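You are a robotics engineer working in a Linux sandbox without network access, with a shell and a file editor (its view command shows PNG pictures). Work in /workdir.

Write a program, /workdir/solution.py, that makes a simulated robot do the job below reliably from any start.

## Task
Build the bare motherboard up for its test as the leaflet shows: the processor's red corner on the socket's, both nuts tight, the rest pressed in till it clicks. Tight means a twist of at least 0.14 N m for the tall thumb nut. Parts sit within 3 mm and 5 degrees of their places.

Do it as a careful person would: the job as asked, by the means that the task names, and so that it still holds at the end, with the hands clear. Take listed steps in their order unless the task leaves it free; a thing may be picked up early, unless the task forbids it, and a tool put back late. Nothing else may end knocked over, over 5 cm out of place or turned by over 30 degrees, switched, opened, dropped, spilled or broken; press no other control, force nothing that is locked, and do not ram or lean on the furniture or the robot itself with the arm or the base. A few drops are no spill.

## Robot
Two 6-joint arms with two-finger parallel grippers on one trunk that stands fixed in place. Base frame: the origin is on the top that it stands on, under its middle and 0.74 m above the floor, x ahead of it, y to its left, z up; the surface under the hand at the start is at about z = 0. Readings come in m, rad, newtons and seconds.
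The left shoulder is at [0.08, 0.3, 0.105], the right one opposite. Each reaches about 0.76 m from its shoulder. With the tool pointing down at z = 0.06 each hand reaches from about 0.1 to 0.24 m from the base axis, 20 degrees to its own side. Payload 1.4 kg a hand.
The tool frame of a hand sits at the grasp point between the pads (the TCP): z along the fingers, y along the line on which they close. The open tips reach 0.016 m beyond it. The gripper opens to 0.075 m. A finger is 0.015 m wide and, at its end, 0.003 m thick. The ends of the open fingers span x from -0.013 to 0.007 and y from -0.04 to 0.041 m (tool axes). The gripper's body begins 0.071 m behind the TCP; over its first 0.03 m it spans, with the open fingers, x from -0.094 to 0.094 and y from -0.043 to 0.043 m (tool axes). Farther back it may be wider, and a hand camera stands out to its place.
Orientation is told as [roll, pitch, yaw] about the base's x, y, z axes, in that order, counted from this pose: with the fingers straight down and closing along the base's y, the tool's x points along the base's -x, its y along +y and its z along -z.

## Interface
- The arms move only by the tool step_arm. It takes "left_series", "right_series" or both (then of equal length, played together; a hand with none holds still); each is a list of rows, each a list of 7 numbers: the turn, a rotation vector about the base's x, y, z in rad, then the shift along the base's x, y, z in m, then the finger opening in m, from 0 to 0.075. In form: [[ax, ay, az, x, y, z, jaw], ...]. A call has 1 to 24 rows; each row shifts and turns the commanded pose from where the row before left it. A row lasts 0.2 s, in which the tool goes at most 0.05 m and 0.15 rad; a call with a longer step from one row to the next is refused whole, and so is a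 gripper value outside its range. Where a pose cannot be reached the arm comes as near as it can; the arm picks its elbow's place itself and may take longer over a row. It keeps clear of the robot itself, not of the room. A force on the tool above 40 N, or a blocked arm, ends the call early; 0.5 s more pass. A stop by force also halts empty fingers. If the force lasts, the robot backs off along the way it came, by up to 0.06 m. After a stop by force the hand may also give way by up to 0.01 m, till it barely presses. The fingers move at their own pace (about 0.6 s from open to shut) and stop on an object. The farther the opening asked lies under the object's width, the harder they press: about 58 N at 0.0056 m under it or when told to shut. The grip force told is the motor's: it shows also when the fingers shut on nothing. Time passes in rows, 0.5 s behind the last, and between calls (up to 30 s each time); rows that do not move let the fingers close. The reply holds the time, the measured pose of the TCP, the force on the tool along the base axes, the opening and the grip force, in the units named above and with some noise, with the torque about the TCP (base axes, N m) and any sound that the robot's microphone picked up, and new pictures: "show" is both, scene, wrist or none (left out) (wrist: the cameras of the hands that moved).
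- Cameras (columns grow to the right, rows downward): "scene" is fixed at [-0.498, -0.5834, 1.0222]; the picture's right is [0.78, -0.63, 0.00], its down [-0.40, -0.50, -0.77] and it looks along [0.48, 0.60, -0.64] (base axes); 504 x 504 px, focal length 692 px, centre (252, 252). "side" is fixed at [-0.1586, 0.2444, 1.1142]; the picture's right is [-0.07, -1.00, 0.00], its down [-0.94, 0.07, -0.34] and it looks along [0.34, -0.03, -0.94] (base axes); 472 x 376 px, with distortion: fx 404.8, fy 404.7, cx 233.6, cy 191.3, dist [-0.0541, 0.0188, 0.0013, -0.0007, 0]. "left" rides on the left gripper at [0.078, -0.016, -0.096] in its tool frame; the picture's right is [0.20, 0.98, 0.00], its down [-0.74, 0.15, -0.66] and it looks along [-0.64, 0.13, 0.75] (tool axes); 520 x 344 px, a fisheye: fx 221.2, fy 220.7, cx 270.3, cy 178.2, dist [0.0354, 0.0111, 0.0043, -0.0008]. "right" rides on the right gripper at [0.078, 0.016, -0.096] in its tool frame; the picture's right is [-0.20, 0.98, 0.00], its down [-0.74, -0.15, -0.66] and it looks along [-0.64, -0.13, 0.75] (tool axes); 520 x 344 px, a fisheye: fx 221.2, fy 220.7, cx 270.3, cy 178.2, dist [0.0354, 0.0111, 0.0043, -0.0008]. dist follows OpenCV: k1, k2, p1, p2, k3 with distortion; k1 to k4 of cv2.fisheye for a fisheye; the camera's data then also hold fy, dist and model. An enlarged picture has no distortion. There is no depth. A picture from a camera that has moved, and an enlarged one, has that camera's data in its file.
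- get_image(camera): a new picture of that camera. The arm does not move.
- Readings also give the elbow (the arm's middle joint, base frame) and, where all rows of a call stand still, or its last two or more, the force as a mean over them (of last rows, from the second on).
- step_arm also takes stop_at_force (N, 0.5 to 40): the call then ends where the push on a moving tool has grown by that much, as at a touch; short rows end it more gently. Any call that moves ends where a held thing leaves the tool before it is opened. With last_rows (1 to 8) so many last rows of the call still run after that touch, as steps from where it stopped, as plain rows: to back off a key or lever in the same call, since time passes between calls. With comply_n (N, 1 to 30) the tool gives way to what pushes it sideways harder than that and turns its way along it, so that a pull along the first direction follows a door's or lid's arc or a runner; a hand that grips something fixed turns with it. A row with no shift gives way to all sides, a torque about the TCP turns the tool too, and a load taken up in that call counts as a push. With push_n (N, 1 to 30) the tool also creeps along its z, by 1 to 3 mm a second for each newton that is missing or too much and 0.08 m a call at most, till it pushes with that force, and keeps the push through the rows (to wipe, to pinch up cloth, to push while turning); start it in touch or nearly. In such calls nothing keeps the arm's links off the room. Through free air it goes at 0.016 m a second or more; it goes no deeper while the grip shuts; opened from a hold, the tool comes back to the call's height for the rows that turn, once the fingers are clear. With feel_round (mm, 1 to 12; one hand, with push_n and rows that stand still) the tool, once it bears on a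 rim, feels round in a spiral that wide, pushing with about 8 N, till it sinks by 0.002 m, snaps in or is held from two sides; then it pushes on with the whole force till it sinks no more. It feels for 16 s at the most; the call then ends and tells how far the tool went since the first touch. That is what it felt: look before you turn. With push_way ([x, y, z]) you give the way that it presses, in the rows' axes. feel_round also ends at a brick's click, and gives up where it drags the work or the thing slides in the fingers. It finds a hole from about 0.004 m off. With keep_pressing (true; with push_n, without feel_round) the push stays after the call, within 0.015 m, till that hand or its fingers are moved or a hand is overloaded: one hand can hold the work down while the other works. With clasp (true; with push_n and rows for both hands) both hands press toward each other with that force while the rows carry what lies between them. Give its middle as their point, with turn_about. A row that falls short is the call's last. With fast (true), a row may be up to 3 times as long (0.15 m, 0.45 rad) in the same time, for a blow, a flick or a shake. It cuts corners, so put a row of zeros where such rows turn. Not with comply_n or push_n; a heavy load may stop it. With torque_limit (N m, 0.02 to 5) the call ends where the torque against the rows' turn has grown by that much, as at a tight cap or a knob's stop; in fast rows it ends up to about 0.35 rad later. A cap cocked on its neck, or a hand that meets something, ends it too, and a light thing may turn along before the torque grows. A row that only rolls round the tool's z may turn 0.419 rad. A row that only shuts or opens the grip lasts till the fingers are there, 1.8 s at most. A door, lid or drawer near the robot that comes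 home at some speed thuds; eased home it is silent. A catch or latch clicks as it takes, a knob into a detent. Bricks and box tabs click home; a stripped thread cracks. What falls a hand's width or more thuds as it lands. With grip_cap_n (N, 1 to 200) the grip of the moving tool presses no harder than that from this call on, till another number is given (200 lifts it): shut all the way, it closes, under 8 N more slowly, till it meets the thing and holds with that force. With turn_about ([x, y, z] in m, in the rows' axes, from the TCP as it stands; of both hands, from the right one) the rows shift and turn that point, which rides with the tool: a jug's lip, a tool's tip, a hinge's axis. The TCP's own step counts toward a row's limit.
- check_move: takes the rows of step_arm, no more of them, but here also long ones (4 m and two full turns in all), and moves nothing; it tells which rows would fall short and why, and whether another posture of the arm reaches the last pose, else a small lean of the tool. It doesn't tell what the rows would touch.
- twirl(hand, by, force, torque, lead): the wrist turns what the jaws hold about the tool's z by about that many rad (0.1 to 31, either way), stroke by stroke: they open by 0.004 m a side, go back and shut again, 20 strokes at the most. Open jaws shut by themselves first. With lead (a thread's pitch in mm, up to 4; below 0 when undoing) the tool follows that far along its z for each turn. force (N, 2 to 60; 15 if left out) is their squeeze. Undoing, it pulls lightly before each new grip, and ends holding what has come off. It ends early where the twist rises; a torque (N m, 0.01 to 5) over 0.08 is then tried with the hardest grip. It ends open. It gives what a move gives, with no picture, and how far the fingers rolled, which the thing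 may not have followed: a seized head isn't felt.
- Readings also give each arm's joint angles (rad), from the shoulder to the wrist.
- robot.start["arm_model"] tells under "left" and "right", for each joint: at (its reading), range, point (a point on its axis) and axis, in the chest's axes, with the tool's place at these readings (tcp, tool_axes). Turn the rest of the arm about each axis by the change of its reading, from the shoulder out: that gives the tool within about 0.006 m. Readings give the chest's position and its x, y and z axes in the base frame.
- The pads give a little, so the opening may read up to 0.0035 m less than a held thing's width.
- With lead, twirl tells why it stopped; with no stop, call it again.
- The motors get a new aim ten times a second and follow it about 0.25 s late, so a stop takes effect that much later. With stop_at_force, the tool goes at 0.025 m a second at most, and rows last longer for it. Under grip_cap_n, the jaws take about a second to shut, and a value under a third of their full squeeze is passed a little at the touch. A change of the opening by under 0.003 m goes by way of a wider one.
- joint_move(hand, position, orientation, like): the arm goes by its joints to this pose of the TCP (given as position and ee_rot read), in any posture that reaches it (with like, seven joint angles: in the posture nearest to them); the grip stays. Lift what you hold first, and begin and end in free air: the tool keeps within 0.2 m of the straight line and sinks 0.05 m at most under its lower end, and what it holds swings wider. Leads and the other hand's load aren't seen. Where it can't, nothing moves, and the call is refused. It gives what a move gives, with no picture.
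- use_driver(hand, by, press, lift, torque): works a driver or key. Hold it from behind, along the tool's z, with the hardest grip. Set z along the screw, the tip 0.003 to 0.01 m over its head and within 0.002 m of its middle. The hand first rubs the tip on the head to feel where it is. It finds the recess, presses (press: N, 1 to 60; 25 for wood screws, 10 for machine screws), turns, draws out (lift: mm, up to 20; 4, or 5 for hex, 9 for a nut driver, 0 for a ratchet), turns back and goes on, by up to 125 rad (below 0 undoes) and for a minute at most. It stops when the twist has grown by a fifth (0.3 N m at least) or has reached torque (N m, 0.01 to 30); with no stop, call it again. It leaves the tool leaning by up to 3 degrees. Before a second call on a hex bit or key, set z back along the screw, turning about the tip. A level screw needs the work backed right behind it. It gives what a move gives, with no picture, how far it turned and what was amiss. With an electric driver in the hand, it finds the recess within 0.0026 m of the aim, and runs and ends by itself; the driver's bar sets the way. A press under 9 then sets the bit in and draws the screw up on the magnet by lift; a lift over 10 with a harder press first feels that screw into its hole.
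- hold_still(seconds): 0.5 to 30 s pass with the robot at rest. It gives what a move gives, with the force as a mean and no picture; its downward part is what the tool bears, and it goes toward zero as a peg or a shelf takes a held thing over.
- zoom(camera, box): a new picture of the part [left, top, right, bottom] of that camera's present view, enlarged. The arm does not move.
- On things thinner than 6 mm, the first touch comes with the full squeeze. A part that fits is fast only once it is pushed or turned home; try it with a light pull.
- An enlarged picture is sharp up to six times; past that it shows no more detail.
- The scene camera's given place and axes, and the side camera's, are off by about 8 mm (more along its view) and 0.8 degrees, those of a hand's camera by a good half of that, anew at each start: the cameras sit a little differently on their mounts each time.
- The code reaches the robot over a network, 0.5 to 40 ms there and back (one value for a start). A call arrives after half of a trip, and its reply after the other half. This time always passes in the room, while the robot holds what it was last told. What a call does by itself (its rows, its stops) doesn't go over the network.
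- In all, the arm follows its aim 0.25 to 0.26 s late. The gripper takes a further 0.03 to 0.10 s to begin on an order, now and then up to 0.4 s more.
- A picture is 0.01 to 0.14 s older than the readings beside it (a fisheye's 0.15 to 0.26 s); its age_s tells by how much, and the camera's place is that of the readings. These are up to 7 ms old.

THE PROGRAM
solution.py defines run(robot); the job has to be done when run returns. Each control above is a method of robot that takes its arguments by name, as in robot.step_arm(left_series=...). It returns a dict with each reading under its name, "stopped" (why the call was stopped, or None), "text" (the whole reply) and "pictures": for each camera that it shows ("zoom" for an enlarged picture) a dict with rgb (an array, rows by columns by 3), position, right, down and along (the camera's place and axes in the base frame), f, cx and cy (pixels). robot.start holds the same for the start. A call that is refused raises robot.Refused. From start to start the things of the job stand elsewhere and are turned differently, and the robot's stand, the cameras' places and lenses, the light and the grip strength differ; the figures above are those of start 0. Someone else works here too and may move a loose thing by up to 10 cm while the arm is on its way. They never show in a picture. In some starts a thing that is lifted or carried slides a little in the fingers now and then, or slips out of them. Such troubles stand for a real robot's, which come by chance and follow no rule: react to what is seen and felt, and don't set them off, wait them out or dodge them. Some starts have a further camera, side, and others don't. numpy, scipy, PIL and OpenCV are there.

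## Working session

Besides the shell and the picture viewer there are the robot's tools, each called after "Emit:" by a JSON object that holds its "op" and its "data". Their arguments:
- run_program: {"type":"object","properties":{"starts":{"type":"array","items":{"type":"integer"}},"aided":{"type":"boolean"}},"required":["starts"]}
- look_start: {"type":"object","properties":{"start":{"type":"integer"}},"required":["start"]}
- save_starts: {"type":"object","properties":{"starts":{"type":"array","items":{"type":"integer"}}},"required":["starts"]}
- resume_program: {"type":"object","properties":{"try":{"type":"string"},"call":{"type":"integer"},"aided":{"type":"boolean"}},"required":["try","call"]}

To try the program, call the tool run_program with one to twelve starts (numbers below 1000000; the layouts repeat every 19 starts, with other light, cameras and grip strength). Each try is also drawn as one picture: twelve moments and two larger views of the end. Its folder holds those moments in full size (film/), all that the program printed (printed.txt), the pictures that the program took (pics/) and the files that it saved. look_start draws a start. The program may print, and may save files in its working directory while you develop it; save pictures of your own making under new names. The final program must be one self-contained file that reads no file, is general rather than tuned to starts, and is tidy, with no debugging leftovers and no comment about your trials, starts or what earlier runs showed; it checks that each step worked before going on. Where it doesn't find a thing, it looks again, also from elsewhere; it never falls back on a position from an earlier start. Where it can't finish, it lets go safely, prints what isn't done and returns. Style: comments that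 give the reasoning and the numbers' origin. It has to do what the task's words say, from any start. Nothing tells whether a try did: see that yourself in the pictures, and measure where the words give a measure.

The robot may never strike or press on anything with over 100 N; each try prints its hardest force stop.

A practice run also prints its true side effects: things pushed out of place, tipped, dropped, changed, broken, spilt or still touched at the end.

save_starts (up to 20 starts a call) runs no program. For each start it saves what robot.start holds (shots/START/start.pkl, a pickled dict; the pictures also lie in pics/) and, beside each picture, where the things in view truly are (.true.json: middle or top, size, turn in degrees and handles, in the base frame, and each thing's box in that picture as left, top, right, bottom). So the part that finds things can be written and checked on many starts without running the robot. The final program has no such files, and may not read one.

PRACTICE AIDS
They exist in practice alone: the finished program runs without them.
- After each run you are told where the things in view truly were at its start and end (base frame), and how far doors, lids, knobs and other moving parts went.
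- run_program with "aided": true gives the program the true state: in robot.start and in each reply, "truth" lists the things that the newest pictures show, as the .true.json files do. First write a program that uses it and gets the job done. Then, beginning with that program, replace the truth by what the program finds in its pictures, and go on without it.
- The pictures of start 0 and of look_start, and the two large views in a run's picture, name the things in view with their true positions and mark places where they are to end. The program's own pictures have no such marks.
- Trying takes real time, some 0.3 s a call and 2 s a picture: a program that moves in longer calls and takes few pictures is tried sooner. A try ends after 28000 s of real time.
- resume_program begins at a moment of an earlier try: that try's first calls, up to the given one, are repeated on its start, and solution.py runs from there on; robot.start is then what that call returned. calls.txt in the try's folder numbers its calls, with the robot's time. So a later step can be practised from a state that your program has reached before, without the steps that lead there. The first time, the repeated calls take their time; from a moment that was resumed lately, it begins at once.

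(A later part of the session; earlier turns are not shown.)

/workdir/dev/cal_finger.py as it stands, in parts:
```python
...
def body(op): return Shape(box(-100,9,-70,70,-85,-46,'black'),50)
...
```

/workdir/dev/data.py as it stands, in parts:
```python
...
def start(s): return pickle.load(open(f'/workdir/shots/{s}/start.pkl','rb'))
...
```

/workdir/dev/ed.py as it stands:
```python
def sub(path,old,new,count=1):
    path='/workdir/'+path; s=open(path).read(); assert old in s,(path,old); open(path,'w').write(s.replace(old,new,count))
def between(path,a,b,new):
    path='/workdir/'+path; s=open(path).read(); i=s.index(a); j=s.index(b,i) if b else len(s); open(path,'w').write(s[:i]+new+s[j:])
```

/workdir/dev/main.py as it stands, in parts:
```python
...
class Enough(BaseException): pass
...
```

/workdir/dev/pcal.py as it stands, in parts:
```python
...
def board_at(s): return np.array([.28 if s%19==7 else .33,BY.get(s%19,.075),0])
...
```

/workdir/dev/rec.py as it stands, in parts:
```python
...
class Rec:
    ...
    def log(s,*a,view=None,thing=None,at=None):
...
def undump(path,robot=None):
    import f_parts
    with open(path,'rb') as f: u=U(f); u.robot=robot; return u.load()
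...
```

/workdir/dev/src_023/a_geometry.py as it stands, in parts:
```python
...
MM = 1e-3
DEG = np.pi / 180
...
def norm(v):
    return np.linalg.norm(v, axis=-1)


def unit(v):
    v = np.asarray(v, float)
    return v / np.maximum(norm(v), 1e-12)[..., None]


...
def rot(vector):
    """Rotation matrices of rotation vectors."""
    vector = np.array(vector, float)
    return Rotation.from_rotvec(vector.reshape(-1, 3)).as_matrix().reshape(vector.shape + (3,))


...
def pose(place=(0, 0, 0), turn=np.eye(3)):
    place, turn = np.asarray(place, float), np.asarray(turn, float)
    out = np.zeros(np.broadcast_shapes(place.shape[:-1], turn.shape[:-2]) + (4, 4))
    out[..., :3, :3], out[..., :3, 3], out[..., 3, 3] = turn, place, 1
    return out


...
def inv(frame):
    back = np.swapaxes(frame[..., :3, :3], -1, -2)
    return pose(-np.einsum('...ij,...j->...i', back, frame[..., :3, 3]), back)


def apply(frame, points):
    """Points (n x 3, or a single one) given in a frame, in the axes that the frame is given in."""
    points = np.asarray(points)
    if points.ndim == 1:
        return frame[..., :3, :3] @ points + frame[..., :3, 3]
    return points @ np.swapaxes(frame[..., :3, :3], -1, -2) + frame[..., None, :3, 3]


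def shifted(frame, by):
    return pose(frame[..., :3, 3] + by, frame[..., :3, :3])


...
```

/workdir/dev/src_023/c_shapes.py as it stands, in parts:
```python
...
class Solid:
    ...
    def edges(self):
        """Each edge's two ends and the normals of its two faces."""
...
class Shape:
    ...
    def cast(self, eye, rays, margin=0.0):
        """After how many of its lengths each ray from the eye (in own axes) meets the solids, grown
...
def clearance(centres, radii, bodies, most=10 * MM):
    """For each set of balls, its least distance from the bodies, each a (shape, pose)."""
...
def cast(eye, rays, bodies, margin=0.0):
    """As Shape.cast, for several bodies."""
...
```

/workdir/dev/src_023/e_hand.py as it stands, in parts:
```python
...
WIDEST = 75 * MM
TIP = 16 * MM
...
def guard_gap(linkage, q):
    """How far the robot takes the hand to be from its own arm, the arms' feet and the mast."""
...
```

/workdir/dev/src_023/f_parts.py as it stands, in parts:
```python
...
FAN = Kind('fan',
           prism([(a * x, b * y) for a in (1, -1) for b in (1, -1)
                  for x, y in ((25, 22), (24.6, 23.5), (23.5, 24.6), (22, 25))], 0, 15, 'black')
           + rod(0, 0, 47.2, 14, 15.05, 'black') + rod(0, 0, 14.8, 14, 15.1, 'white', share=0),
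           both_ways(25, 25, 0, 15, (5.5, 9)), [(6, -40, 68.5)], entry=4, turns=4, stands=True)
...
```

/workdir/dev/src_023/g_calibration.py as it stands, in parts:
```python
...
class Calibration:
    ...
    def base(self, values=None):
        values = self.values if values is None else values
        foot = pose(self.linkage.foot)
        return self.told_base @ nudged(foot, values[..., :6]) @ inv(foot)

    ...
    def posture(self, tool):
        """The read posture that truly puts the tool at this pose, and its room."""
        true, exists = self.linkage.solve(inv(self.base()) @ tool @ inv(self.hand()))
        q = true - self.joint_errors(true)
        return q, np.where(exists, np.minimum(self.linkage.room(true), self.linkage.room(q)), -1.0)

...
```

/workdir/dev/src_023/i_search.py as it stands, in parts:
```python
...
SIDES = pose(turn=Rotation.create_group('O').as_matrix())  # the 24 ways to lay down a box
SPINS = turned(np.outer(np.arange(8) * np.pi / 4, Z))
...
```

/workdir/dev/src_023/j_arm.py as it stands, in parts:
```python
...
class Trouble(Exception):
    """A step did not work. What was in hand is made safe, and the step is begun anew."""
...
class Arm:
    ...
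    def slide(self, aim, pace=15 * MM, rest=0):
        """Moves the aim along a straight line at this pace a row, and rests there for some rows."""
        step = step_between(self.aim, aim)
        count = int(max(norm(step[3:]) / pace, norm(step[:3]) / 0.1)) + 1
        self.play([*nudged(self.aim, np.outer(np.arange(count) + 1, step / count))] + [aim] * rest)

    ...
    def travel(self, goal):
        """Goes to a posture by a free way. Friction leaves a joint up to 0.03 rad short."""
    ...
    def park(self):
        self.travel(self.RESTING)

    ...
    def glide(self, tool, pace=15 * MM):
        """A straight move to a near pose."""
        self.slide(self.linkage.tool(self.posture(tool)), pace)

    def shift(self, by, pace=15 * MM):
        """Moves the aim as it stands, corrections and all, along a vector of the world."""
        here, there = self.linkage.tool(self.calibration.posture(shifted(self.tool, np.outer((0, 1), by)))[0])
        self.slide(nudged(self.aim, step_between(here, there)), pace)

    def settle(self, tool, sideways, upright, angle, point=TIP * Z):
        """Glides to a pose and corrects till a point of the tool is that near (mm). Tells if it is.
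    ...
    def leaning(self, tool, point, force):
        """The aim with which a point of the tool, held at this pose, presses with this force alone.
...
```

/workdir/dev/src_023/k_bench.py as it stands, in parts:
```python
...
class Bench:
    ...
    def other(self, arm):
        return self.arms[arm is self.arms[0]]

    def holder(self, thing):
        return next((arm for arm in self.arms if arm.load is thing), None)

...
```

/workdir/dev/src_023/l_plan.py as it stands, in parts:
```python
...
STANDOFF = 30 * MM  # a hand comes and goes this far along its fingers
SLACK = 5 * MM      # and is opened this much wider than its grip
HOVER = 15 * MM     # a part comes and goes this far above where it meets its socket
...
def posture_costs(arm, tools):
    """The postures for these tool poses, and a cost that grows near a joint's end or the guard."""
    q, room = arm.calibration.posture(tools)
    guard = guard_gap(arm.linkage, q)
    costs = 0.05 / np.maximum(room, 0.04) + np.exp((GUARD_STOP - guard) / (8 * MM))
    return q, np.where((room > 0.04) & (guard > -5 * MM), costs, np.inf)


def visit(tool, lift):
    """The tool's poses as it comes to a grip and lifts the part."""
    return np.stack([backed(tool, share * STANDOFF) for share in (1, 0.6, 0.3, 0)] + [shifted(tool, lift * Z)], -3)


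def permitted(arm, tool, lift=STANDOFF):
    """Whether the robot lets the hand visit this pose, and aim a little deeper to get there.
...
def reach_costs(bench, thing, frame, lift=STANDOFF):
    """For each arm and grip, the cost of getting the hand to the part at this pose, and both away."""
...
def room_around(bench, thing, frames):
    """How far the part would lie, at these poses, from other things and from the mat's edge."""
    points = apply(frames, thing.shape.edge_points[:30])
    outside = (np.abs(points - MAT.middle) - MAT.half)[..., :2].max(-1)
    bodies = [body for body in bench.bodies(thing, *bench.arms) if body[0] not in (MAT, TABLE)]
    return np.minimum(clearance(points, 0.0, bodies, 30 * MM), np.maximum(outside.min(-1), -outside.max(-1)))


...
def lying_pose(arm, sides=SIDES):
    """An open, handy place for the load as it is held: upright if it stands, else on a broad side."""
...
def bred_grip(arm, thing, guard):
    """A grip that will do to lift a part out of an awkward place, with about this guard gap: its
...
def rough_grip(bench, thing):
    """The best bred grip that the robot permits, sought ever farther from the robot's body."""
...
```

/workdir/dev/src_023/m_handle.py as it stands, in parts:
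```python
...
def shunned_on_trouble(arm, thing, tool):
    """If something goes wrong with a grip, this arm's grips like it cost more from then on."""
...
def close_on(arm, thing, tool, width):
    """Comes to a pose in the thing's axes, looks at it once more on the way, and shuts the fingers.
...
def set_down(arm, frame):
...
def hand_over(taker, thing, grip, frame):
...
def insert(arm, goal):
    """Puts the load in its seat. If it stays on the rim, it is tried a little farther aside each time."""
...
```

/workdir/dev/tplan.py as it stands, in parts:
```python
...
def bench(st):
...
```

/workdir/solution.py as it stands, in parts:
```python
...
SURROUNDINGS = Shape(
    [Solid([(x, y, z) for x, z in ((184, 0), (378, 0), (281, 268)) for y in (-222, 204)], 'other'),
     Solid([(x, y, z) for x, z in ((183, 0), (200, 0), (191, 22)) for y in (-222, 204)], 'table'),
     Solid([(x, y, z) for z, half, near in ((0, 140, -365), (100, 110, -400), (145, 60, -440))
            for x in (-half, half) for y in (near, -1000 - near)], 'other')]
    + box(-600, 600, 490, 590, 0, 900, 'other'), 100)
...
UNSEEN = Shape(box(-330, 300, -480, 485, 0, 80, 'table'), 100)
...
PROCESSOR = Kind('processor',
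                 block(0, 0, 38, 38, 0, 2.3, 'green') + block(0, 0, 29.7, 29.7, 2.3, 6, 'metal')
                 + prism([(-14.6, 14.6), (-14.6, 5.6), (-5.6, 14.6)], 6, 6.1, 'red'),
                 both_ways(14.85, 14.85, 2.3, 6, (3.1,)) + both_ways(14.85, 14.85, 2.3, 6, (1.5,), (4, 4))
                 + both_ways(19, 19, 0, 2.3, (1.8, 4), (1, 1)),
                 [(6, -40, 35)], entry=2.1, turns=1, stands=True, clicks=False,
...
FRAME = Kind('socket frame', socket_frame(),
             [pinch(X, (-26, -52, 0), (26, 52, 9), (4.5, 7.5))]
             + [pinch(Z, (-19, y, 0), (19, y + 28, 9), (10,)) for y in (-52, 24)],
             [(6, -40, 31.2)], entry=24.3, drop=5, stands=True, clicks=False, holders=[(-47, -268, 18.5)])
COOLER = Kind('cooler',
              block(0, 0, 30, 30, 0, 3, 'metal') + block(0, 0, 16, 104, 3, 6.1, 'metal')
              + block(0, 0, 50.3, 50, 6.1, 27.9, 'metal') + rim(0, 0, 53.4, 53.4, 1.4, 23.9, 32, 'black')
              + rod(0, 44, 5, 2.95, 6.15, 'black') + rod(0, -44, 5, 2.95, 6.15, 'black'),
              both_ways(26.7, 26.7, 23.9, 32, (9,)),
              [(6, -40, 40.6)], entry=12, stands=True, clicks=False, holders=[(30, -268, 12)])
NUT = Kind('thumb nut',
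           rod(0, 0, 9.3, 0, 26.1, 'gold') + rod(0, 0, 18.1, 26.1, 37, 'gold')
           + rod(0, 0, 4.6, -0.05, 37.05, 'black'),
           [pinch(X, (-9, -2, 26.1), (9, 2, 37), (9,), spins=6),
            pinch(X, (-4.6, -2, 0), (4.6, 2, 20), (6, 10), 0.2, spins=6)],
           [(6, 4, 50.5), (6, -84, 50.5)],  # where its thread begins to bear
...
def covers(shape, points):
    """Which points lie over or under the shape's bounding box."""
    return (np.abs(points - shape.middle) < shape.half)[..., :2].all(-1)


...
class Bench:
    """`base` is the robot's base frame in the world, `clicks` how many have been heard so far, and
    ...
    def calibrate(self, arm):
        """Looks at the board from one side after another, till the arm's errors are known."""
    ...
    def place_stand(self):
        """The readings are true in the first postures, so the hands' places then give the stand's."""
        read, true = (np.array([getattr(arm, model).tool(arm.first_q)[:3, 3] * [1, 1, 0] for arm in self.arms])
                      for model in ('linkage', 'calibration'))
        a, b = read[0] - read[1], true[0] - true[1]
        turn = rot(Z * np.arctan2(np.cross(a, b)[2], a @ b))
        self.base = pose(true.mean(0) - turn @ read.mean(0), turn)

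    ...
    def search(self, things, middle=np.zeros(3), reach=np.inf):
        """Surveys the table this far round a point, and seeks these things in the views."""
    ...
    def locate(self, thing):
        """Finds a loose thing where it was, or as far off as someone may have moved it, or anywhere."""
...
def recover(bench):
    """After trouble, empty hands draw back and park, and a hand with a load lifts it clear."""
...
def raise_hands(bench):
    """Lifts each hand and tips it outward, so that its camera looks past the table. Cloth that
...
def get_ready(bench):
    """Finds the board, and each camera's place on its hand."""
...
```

View /workdir/runs/023_start210/film.png

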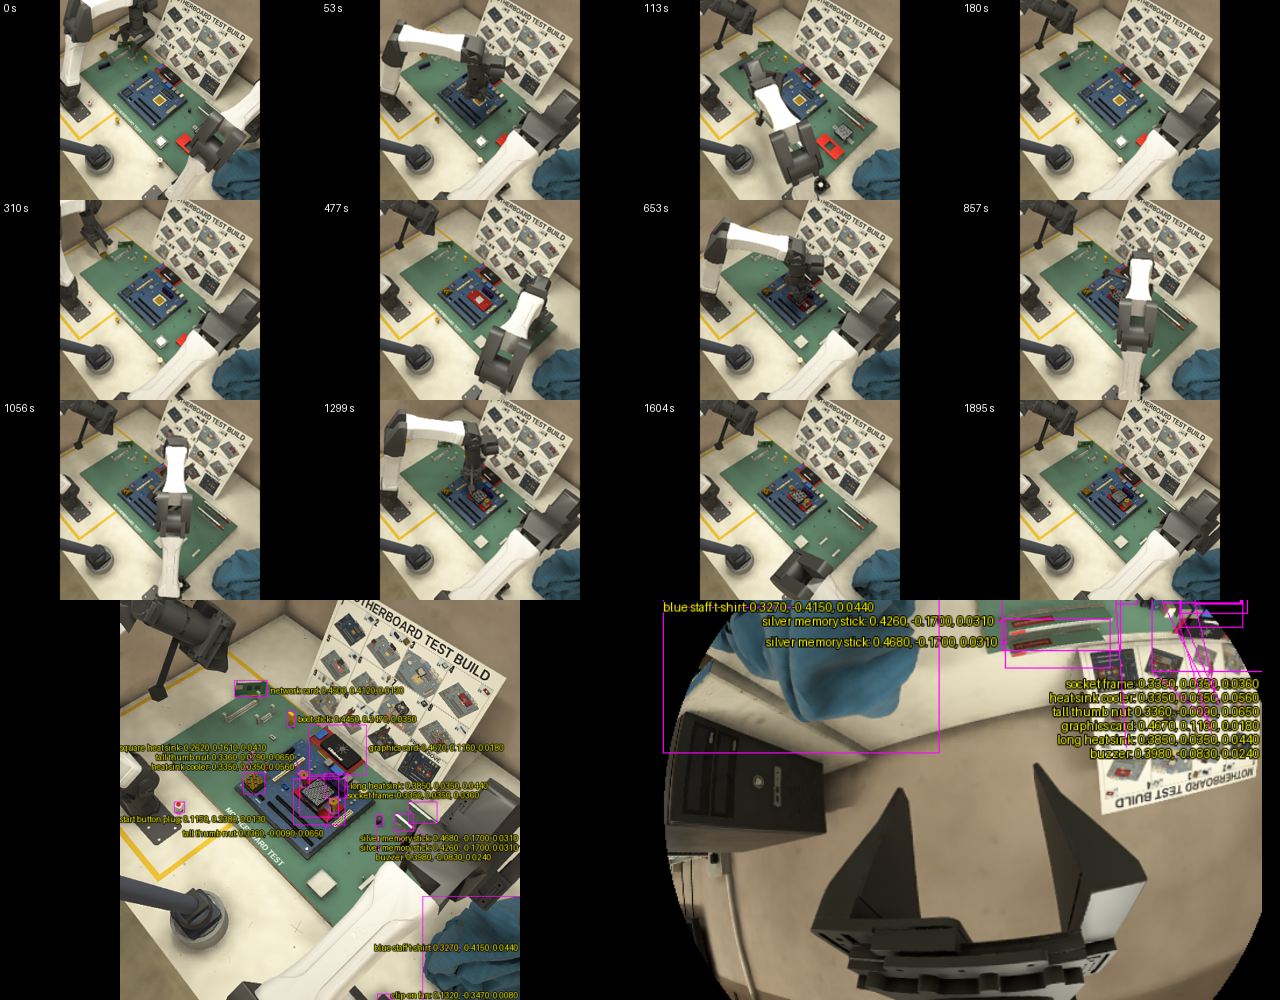

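```bash
cd /workdir; grep -n "^def cast" -A16 src/c_shapes.py; grep -n "^def clearance" -A16 src/c_shapes.py; grep -n "^def shifted" -A5 src/a_geometry.py; grep -n "^def rot" -A5 src/a_geometry.py; sed -n '/^def rough_grip/,/^Step/p' src/l_plan.py
cat > /tmp/e.py <<'E'
import sys; sys.path.insert(0,'/workdir/dev')
from ed import *
between('src/l_plan.py','def rough_grip(','Step = namedtuple','''def rough_grip(bench, thing):
    """The best bred grip that the robot permits, if any, sought ever farther from the robot's body."""
    for guard in (10, 20, 25, 30, 40):
        _, *grip = min((bred_grip(arm, thing, guard * MM) for arm in bench.arms), key=lambda bred: bred[0])
        if grip:
            return grip
    return None


def best_drag(bench, thing):
    """How to draw a cornered part, by a fingertip on its top, to where it is better gripped or at
    least nearer to the board: the arm, the tool's pose, the opening, that fingertip and the way."""
    random, count = bench.random, 20000
    ways = np.array([length * MM * spin[:3, 0] for spin in SPINS for length in (20, 30, 45)])
    ends = shifted(thing.pose, ways)
    after = norm(thing.middle + ways) / 0.05 + [min(reach_costs(bench, thing, end).min(), 10) for end in ends]
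    after[room_around(bench, thing, ends) < min(room_around(bench, thing, thing.pose), 0)] = np.inf
    # Spots on the part's top, drawn a fifth of the way in from its edges.
    eye = thing.middle + Z
    rays = random.uniform(-1, 1, (count, 3)) * thing.shape.radius * [1, 1, 0] - Z
    reach = cast(eye, rays, [(thing.shape, thing.pose)])[0]
    tops = random.choice(np.flatnonzero(reach < reach.min() + 3 * MM), count)
    spots = eye + reach[tops, None] * rays[tops] * [0.8, 0.8, 1]
    turns = Rotation.from_euler('ZYX', random.uniform(-1, 1, (count, 3)) * [np.pi, 0.7, 0.4] + np.pi * Y).as_matrix()
    openings, picks = random.uniform(5 * MM, WIDEST, count), random.choice(np.argsort(after)[:4], count)
    # What touches is the lowest corner of the lower finger.
    tips = TIP * Z - np.sign(turns[:, 2]) * (6 * MM * X + np.outer(openings / 2 + 1.5 * MM, Y))
    tools = pose(spots, turns) @ pose(-tips)
    stops = np.stack([shifted(tools, share * ways[picks] + rise * Z) for share in (0, 1) for rise in (0, HOVER)], 1)
    for arm in sorted(bench.arms, key=lambda arm: norm(apply(bench.base, arm.linkage.foot) - thing.middle)):
        q, strain = posture_costs(arm, stops)
        costs = after[picks] + 3 * strain.max(1) + norm(spots - thing.middle) / thing.shape.radius
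        bodies = bench.bodies(thing, *bench.arms) + bench.other(arm).bodies(arm.RESTING)
        for k in np.argsort(costs)[:min(np.isfinite(costs).sum(), 1000)]:
            if (arm.clearance(q[k], openings[k], bodies).min() > 3 * MM
                    and all(permitted(arm, stop, HOVER) for stop in stops[k, ::2])):
                bench.log('drag', arm.side, costs[k], after[picks[k]], ways[picks[k]] / MM, (spots[k] - thing.middle) / MM, turns[k, :, 2] * 100, openings[k] / MM, guard_gap(arm.linkage, q[k]).min() / MM)
                return arm, tools[k], openings[k], tips[k], ways[picks[k]]
    raise Trouble('no hand gets at it')


''')
between('src/m_handle.py','def lay_open(','def hand_over(','''def drag(thing, arm, tool, opening, tip, way):
    """Presses a fingertip on a part and draws it along. 5 N is more than the joints' friction takes."""
    arm.bench.other(arm).park()
    arm.jaw = opening
    arm.travel(arm.posture(shifted(tool, HOVER * Z)))
    arm.settle(shifted(tool, 3 * MM * Z), 2, 1, 0.02, tip)
    arm.slide(arm.leaning(tool, tip, -5 * Z), 3 * MM)
    for share in (0.25, 0.5, 0.75, 1):
        arm.slide(arm.leaning(shifted(tool, share * way), tip, 3 * unit(way) - 5 * Z), 3 * MM)
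        arm.bench.log('dragged', (apply(arm.tool, tip) - apply(tool, tip)) / MM, np.array(arm.bench.robot.last[arm.side + '_force']))
    arm.glide(shifted(arm.tool, HOVER * Z), 5 * MM)
    thing.pose = shifted(thing.pose, way)


def lay_open(bench, thing):
    """Lays a part down in an open place, out of the hand or from where it lies. One that no grip
    gets at is only drawn some way out of its corner."""
    arm, sides = bench.holder(thing), SIDES
    if not arm:
        grip = rough_grip(bench, thing)
        if not grip:
            return drag(thing, *best_drag(bench, thing))
        arm, tool, shut, opening = grip
        bench.other(arm).park()
        with shunned_on_trouble(arm, thing, shut):
            arm.hold = arm.grasp = inv(shut) @ tool @ inv(close_on(arm, thing, tool, opening - SLACK))
        arm.load, arm.width, sides = thing, arm.opening, [pose(turn=thing.pose[:3, :3])]
        arm.shift(HOVER * Z, 6 * MM)
    return set_down(arm, lying_pose(arm, sides))


''')
E
python3 /tmp/e.py
cat > dev/t46b.py <<'E'
import sys; sys.path.insert(0,'/workdir/dev')
from main import *
import l_plan
b=undump('/workdir/runs/022_start46/ck_15_1180.pkl'); th=[t for t in b.things if t.kind is FAN][0]
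l_plan.permitted=lambda *a:True
for p,a in (((138.3,-369.2),75),((132,-347),2),((130,-320),10),((125,-380),45)):
    th.pose=b.base@pose(np.r_[p,0]*MM,rot(Z*a*DEG))
    for _ in range(2):
        t=time.time()
        try: way=l_plan.best_drag(b,th)[-1]; th.pose=shifted(th.pose,way); print('  now',(inv(b.base)@th.pose)[:2,3]/MM,reach_costs(b,th,th.pose).min(),'%.1f s'%(time.time()-t))
        except Trouble as e: print(p,e)
E
python3 dev/t46b.py
```

```text
176:def cast(eye, rays, bodies, margin=0.0):
177-    """As Shape.cast, for several bodies."""
178-    reach, colour = np.full(len(rays), np.inf), np.full(len(rays), -1)
179-    ways = unit(rays)
180-    for shape, frame in bodies:
181-        middle = apply(frame, shape.middle) - eye
182-        near = np.flatnonzero(middle @ middle - np.maximum(ways @ middle, 0) ** 2
183-                              < (shape.radius + margin) ** 2)
184-        for first in range(0, len(near), 4000):
185-            some = near[first:first + 4000]
186-            met, paint = shape.cast(apply(inv(frame), eye), rays[some] @ frame[:3, :3], margin)
187-            colour[some] = np.where(met < reach[some], paint, colour[some])
188-            reach[some] = np.minimum(met, reach[some])
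189-    return reach, colour
190-
191-
192-def hidden(points, eye, bodies, margin=-0.04 * MM):
160:def clearance(centres, radii, bodies, most=10 * MM):
161-    """For each set of balls, its least distance from the bodies, each a (shape, pose)."""
162-    radii = np.broadcast_to(radii, centres.shape[:-1])
163-    flat, flat_radii = centres.reshape(-1, 3), radii.ravel()
164-    gaps = np.full(len(flat), most)
165-    squares = dot(flat, flat)
166-    for shape, frame in bodies:
167-        middle = apply(frame, shape.middle)
168-        near = np.flatnonzero(squares - flat @ (2 * middle) + middle @ middle
169-                              < (shape.radius + most + flat_radii) ** 2)
170-        if len(near):
171-            local = (flat[near] - frame[:3, 3]) @ frame[:3, :3]
172-            gaps[near] = np.minimum(gaps[near], shape.gaps(local, flat_radii[near], most))
173-    return gaps.reshape(radii.shape).min(-1)
174-
175-
176-def cast(eye, rays, bodies, margin=0.0):
70:def shifted(frame, by):
71-    return pose(frame[..., :3, 3] + by, frame[..., :3, :3])
72-
73-
74-def nudged(frame, step):
75-    """The pose turned about its own origin by step[:3] and shifted by step[3:], in outer axes."""
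34:def rot(vector):
35-    """Rotation matrices of rotation vectors."""
36-    vector = np.array(vector, float)
37-    return Rotation.from_rotvec(vector.reshape(-1, 3)).as_matrix().reshape(vector.shape + (3,))
38-
39-
40:def rotvec(matrix):
41-    """Rotation vectors of rotation matrices or poses."""
42-    matrix = np.array(matrix[..., :3, :3])
43-    return Rotation.from_matrix(matrix.reshape(-1, 3, 3)).as_rotvec().reshape(matrix.shape[:-1])
44-
45-
def rough_grip(bench, thing):
    """The best bred grip that the robot permits, sought ever farther from the robot's body."""
    for guard in (10, 20, 25, 30, 40):
        _, *grip = min((bred_grip(arm, thing, guard * MM) for arm in bench.arms), key=lambda bred: bred[0])
        if grip:
            return grip
    raise Trouble('no hand gets at it')


Step = namedtuple('Step', 'how arm grip pose')
drag right 13.14827468217049 11.005547288010842 [ -0. -45.   0.] [ 10.5 -18.    7.4] [  6.9 -26.1 -96.3] 38.74028848246718 17.571696595490586
  now [ 138.3 -414.2] 0.504730045242461 4.3 s
drag right 11.797302094531934 10.786414090141005 [14.1 14.1  0. ] [  4.4 -14.5   7.5] [  2.1  25.2 -96.8] 17.40742793502461 32.023940970875756
  now [ 152.4 -400.1] 0.650668216486059 4.4 s
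drag right 17.64169467744848 11.076970720283054 [ -0. -45.   0.] [ 16.  -19.    7.4] [ 17.6  28.5 -94.2] 36.6272448059503 5.159704730833936
  now [ 132. -392.] 0.9399457671884647 3.8 s
drag right 12.486708916954353 10.967661292660505 [ -0. -20.   0.] [ -5.2 -17.1   7.5] [  3.4   1.1 -99.9] 57.86755231621225 22.28024154744085
  now [ 132. -412.] 0.46109792992480003 4.1 s
drag right 23.20876480769502 18.053659227583083 [ 0. 45.  0.] [16.8 19.7  7.4] [-38.6 -28.9 -87.6] 15.377574640578374 7.864922880966678
  now [ 130. -275.] inf 2.8 s
drag right 11.98328349918634 10.051977119114605 [ 0. 45.  0.] [ 5.8 -1.6  7.5] [-20.  -43.2 -88. ] 45.270668101349024 17.778198227907396
  now [ 130. -230.] 2.7664385285268156 2.5 s
drag right 15.043867008005536 12.741044427781143 [ -0. -45.   0.] [-12.1  -6.8   7.5] [  7.7  -7.9 -99.4] 67.80973179406098 15.45555464300477
  now [ 125. -425.] 1.940923195796454 3.0 s
drag right 12.24211359040722 11.467002346338589 [ 14.1 -14.1   0. ] [ 2.1 -4.8  7.5] [  2.8   6.9 -99.7] 40.98575317091809 31.749270928744423
  now [ 139.1 -439.1] 0.5059325442941218 3.0 s
```

```bash
cd /workdir; cat > /tmp/e.py <<'E'
import sys; sys.path.insert(0,'/workdir/dev')
from ed import *
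sub('src/l_plan.py',"""    ends = shifted(thing.pose, ways)
""","""    ways = ways[covers(UNSEEN, thing.middle + ways) | (ways @ thing.middle < 0)]
    ends = shifted(thing.pose, ways)
""")
E
grep -q "covers(UNSEEN, thing.middle + ways)" src/l_plan.py || python3 /tmp/e.py
cat > dev/exp9.py <<'E'
"""put the fan into the corner by the right foot, then get it out again"""
from main import *
def run(robot):
    st=int(os.getcwd().split('start')[-1].split('_')[0]); robot=Rec(robot); robot.origin=board_at(st%19)
    def watch():
        if time.time()-robot.t0>900: raise Enough()
    robot.watch=watch
    try: test(robot,st)
    except Enough: print('wall')
def test(robot,st):
    b=Bench(robot); arm=b.arms[1]; th=[t for t in b.things if t.kind is FAN][0]
    raise_hands(b); get_ready(b)
    for a in b.arms: b.calibrate(a)
    b.place_stand()
    t=[t for t in robot.start['truth'] if 'fan' in t['name']][0]
    b.search([th]+[t for t in b.things if t.kind in (FRAME,COOLER,PROCESSOR)]+[t for t in b.things if t.kind is NUT][:1],np.array(t['centre'])-robot.origin,.12)
    def where(): b.locate(th); b.log('FAN AT',(inv(b.base)@th.pose)[:3,3]/MM,th.pose[:3,0]*100,th.pose[2,2])
    where()
    x,y,a={1:(132,-347,2),8:(138,-369,75),20:(130,-325,10)}[st]; goal=b.base@pose(np.array([x,y,0])*MM,rot(Z*a*DEG))
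    _,tool,shut,opening=rough_grip(b,th)
    arm.hold=arm.grasp=inv(shut)@tool@inv(close_on(arm,th,tool,opening-SLACK)); arm.load,arm.width=th,arm.opening; arm.shift(HOVER*Z,6*MM)
    F=np.array([shifted(goal@T,d*MM*np.array([.2,-1,0])) for d in (40,60,80,100) for T in FAN.turns])
    c=posture_costs(arm,visit(F@inv(arm.hold),STANDOFF)); gap=arm.clearance(c[0],.06,[(SURROUNDINGS,np.eye(4))]).min(1); c=c[1].max(1)+np.repeat([0,.1,.2,.3],4)+10*(gap<0)
    b.log('put',c); set_down(arm,F[np.argmin(c)]); where()
    import l_plan
    for _ in range(3):
        need=(goal-th.pose)[:3,3]*[1,1,0]
        if norm(need)<8*MM: break
        real=l_plan.reach_costs; l_plan.reach_costs=lambda b_,t_,end:np.array([norm((end-goal)[:2,3])/.012-norm(end[:3,3])/.05+9])
        try: drag(th,*best_drag(b,th))
        except Trouble as e: b.log('TROUBLE',e); recover(b)
        l_plan.reach_costs=real; where()
    b.log('NOW OUT')
    for _ in range(4):
        try: lay_open(b,th)
        except Trouble as e: b.log('TROUBLE',e); recover(b)
        where()
        if norm((th.pose-goal)[:2,3])>.11: break
E
printf "import sys; sys.path.insert(0,'/workdir/dev')\nfrom exp9 import run\n" > solution.py; python3 -c "import solution"
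```

```text
(no output)
```

Emit:
{"op": "run_program", "data": {"starts": [1,8,20], "aided": true}}

```text
start 1: the program ran to its end; ended at 395 s after 440 calls; force stops 0; side effects: none; picture: runs/024_start1/film.png
truly, at the start (base frame, m): test processor middle [0.215, -0.103, 0.027], turned -90.0 degrees; socket frame middle [0.283, -0.193, 0.023], turned -90.0 degrees; heat sink cooler middle [0.36, -0.193, 0.028], turned -90.0 degrees; tall thumb nut middle [0.15, 0.087, 0.019], turned -119.0 degrees; tall thumb nut middle [0.16, -0.157, 0.019], turned -167.0 degrees; clip-on fan middle [0.157, -0.269, 0.015], turned 171.0 degrees; silver memory stick middle [0.469, -0.17, 0.031], turned -90.0 degrees; silver memory stick middle [0.427, -0.17, 0.031], turned -90.0 degrees; graphics card middle [0.467, 0.116, 0.018], turned 89.0 degrees; network card middle [0.45, 0.409, 0.014], turned -90.0 degrees; square heat sink middle [0.326, 0.427, 0.015], turned 82.0 degrees; long heat sink middle [0.284, 0.363, 0.023], turned -17.0 degrees; boot stick middle [0.445, 0.247, 0.035], turned -90.0 degrees; buzzer middle [0.398, -0.083, 0.024], turned 163.0 degrees; start button plug middle [0.115, 0.238, 0.013], turned 113.0 degrees; blue staff t-shirt middle [0.327, -0.415, 0.044], its own corners (two of the hem, then the upper outer ends) [[0.233, -0.423, 0.003], [0.337, -0.397, 0.002], [0.246, -0.544, 0.012], [0.258, -0.356, 0.001]], the middle of its top edge [0.437, -0.447, 0.005], 12% lying open
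truly, at the end (base frame, m): test processor middle [0.215, -0.103, 0.027], turned -90.0 degrees; socket frame middle [0.283, -0.193, 0.023], turned -90.0 degrees; heat sink cooler middle [0.36, -0.193, 0.028], turned -90.0 degrees; tall thumb nut middle [0.15, 0.087, 0.019], turned -119.0 degrees; tall thumb nut middle [0.16, -0.157, 0.019], turned -167.0 degrees; clip-on fan middle [0.122, -0.13, 0.008], turned 160.0 degrees; silver memory stick middle [0.469, -0.17, 0.031], turned -90.0 degrees; silver memory stick middle [0.427, -0.17, 0.031], turned -90.0 degrees; graphics card middle [0.467, 0.116, 0.018], turned 89.0 degrees; network card middle [0.45, 0.409, 0.014], turned -90.0 degrees; square heat sink middle [0.326, 0.427, 0.015], turned 82.0 degrees; long heat sink middle [0.284, 0.363, 0.023], turned -17.0 degrees; boot stick middle [0.445, 0.247, 0.035], turned -90.0 degrees; buzzer middle [0.398, -0.083, 0.024], turned 163.0 degrees; start button plug middle [0.115, 0.238, 0.013], turned 113.0 degrees; test stand motherboard middle [0.33, 0.075, 0.034], turned -90.0 degrees
wall

start 8: the program ran to its end; ended at 384 s after 476 calls; force stops 0; side effects: none; picture: runs/024_start8/film.png
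truly, at the start (base frame, m): test processor middle [0.215, -0.103, 0.027], turned -90.0 degrees; socket frame middle [0.283, -0.193, 0.023], turned -90.0 degrees; heat sink cooler middle [0.36, -0.193, 0.028], turned -90.0 degrees; tall thumb nut middle [0.321, -0.275, 0.019], turned 36.0 degrees; tall thumb nut middle [0.186, 0.068, 0.031], turned -110.0 degrees; clip-on fan middle [0.186, -0.28, 0.016], turned 162.0 degrees; silver memory stick middle [0.469, -0.17, 0.031], turned -90.0 degrees; silver memory stick middle [0.427, -0.17, 0.031], turned -90.0 degrees; graphics card middle [0.318, 0.287, 0.023], turned -161.0 degrees; network card middle [0.497, 0.349, 0.016], turned 162.0 degrees; square heat sink middle [0.14, 0.294, 0.009], turned 104.0 degrees; long heat sink middle [0.351, 0.423, 0.021], turned -97.0 degrees; boot stick middle [0.445, 0.247, 0.035], turned -90.0 degrees; buzzer middle [0.184, 0.425, 0.012], turned 150.0 degrees; start button plug middle [0.169, 0.005, 0.013], turned 131.0 degrees; blue staff t-shirt middle [0.327, -0.415, 0.044], its own corners (two of the hem, then the upper outer ends) [[0.233, -0.423, 0.003], [0.337, -0.397, 0.002], [0.246, -0.544, 0.012], [0.258, -0.356, 0.001]], the middle of its top edge [0.437, -0.447, 0.005], 12% lying open
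truly, at the end (base frame, m): test processor middle [0.215, -0.103, 0.027], turned -90.0 degrees; socket frame middle [0.283, -0.193, 0.023], turned -90.0 degrees; heat sink cooler middle [0.36, -0.193, 0.028], turned -90.0 degrees; tall thumb nut middle [0.321, -0.275, 0.019], turned 36.0 degrees; tall thumb nut middle [0.186, 0.068, 0.031], turned -110.0 degrees; clip-on fan middle [0.126, -0.131, 0.008], turned 104.0 degrees; silver memory stick middle [0.469, -0.17, 0.031], turned -90.0 degrees; silver memory stick middle [0.427, -0.17, 0.031], turned -90.0 degrees; graphics card middle [0.318, 0.287, 0.023], turned -161.0 degrees; network card middle [0.497, 0.349, 0.016], turned 162.0 degrees; square heat sink middle [0.14, 0.294, 0.009], turned 104.0 degrees; long heat sink middle [0.351, 0.423, 0.021], turned -97.0 degrees; boot stick middle [0.445, 0.247, 0.035], turned -90.0 degrees; buzzer middle [0.184, 0.425, 0.012], turned 150.0 degrees; start button plug middle [0.169, 0.005, 0.013], turned 131.0 degrees; test stand motherboard middle [0.33, 0.075, 0.034], turned -90.0 degrees

start 20: the program ran to its end; ended at 298 s after 187 calls; force stops 0; side effects: none; picture: runs/024_start20/film.png
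truly, at the start (base frame, m): test processor middle [0.215, -0.103, 0.027], turned -90.0 degrees; socket frame middle [0.283, -0.193, 0.023], turned -90.0 degrees; heat sink cooler middle [0.36, -0.193, 0.028], turned -90.0 degrees; tall thumb nut middle [0.15, 0.087, 0.019], turned -119.0 degrees; tall thumb nut middle [0.16, -0.157, 0.019], turned -167.0 degrees; clip-on fan middle [0.157, -0.269, 0.015], turned 171.0 degrees; silver memory stick middle [0.469, -0.17, 0.031], turned -90.0 degrees; silver memory stick middle [0.427, -0.17, 0.031], turned -90.0 degrees; graphics card middle [0.467, 0.116, 0.018], turned 89.0 degrees; network card middle [0.45, 0.409, 0.014], turned -90.0 degrees; square heat sink middle [0.326, 0.427, 0.015], turned 82.0 degrees; long heat sink middle [0.284, 0.363, 0.023], turned -17.0 degrees; boot stick middle [0.445, 0.247, 0.035], turned -90.0 degrees; buzzer middle [0.398, -0.083, 0.024], turned 163.0 degrees; start button plug middle [0.115, 0.238, 0.013], turned 113.0 degrees; blue staff t-shirt middle [0.327, -0.415, 0.044], its own corners (two of the hem, then the upper outer ends) [[0.233, -0.423, 0.003], [0.337, -0.397, 0.002], [0.246, -0.544, 0.012], [0.258, -0.356, 0.001]], the middle of its top edge [0.437, -0.447, 0.005], 12% lying open
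truly, at the end (base frame, m): test processor middle [0.215, -0.103, 0.027], turned -90.0 degrees; socket frame middle [0.283, -0.193, 0.023], turned -90.0 degrees; heat sink cooler middle [0.36, -0.193, 0.028], turned -90.0 degrees; tall thumb nut middle [0.15, 0.087, 0.019], turned -119.0 degrees; tall thumb nut middle [0.171, -0.16, 0.014], turned -143.0 degrees; clip-on fan middle [0.151, -0.323, 0.008], turned 101.0 degrees; silver memory stick middle [0.469, -0.17, 0.031], turned -90.0 degrees; silver memory stick middle [0.427, -0.17, 0.031], turned -90.0 degrees; graphics card middle [0.467, 0.116, 0.018], turned 89.0 degrees; network card middle [0.45, 0.409, 0.014], turned -90.0 degrees; square heat sink middle [0.326, 0.427, 0.015], turned 82.0 degrees; long heat sink middle [0.284, 0.363, 0.023], turned -17.0 degrees; boot stick middle [0.445, 0.247, 0.035], turned -90.0 degrees; buzzer middle [0.398, -0.083, 0.024], turned 163.0 degrees; start button plug middle [0.115, 0.238, 0.013], turned 113.0 degrees; blue staff t-shirt middle [0.333, -0.434, 0.04], its own corners (two of the hem, then the upper outer ends) [[0.233, -0.466, 0.003], [0.335, -0.413, 0.002], [0.27, -0.574, 0.014], [0.249, -0.361, 0.001]], the middle of its top edge [0.441, -0.45, 0.004], 13% lying open
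wall
```

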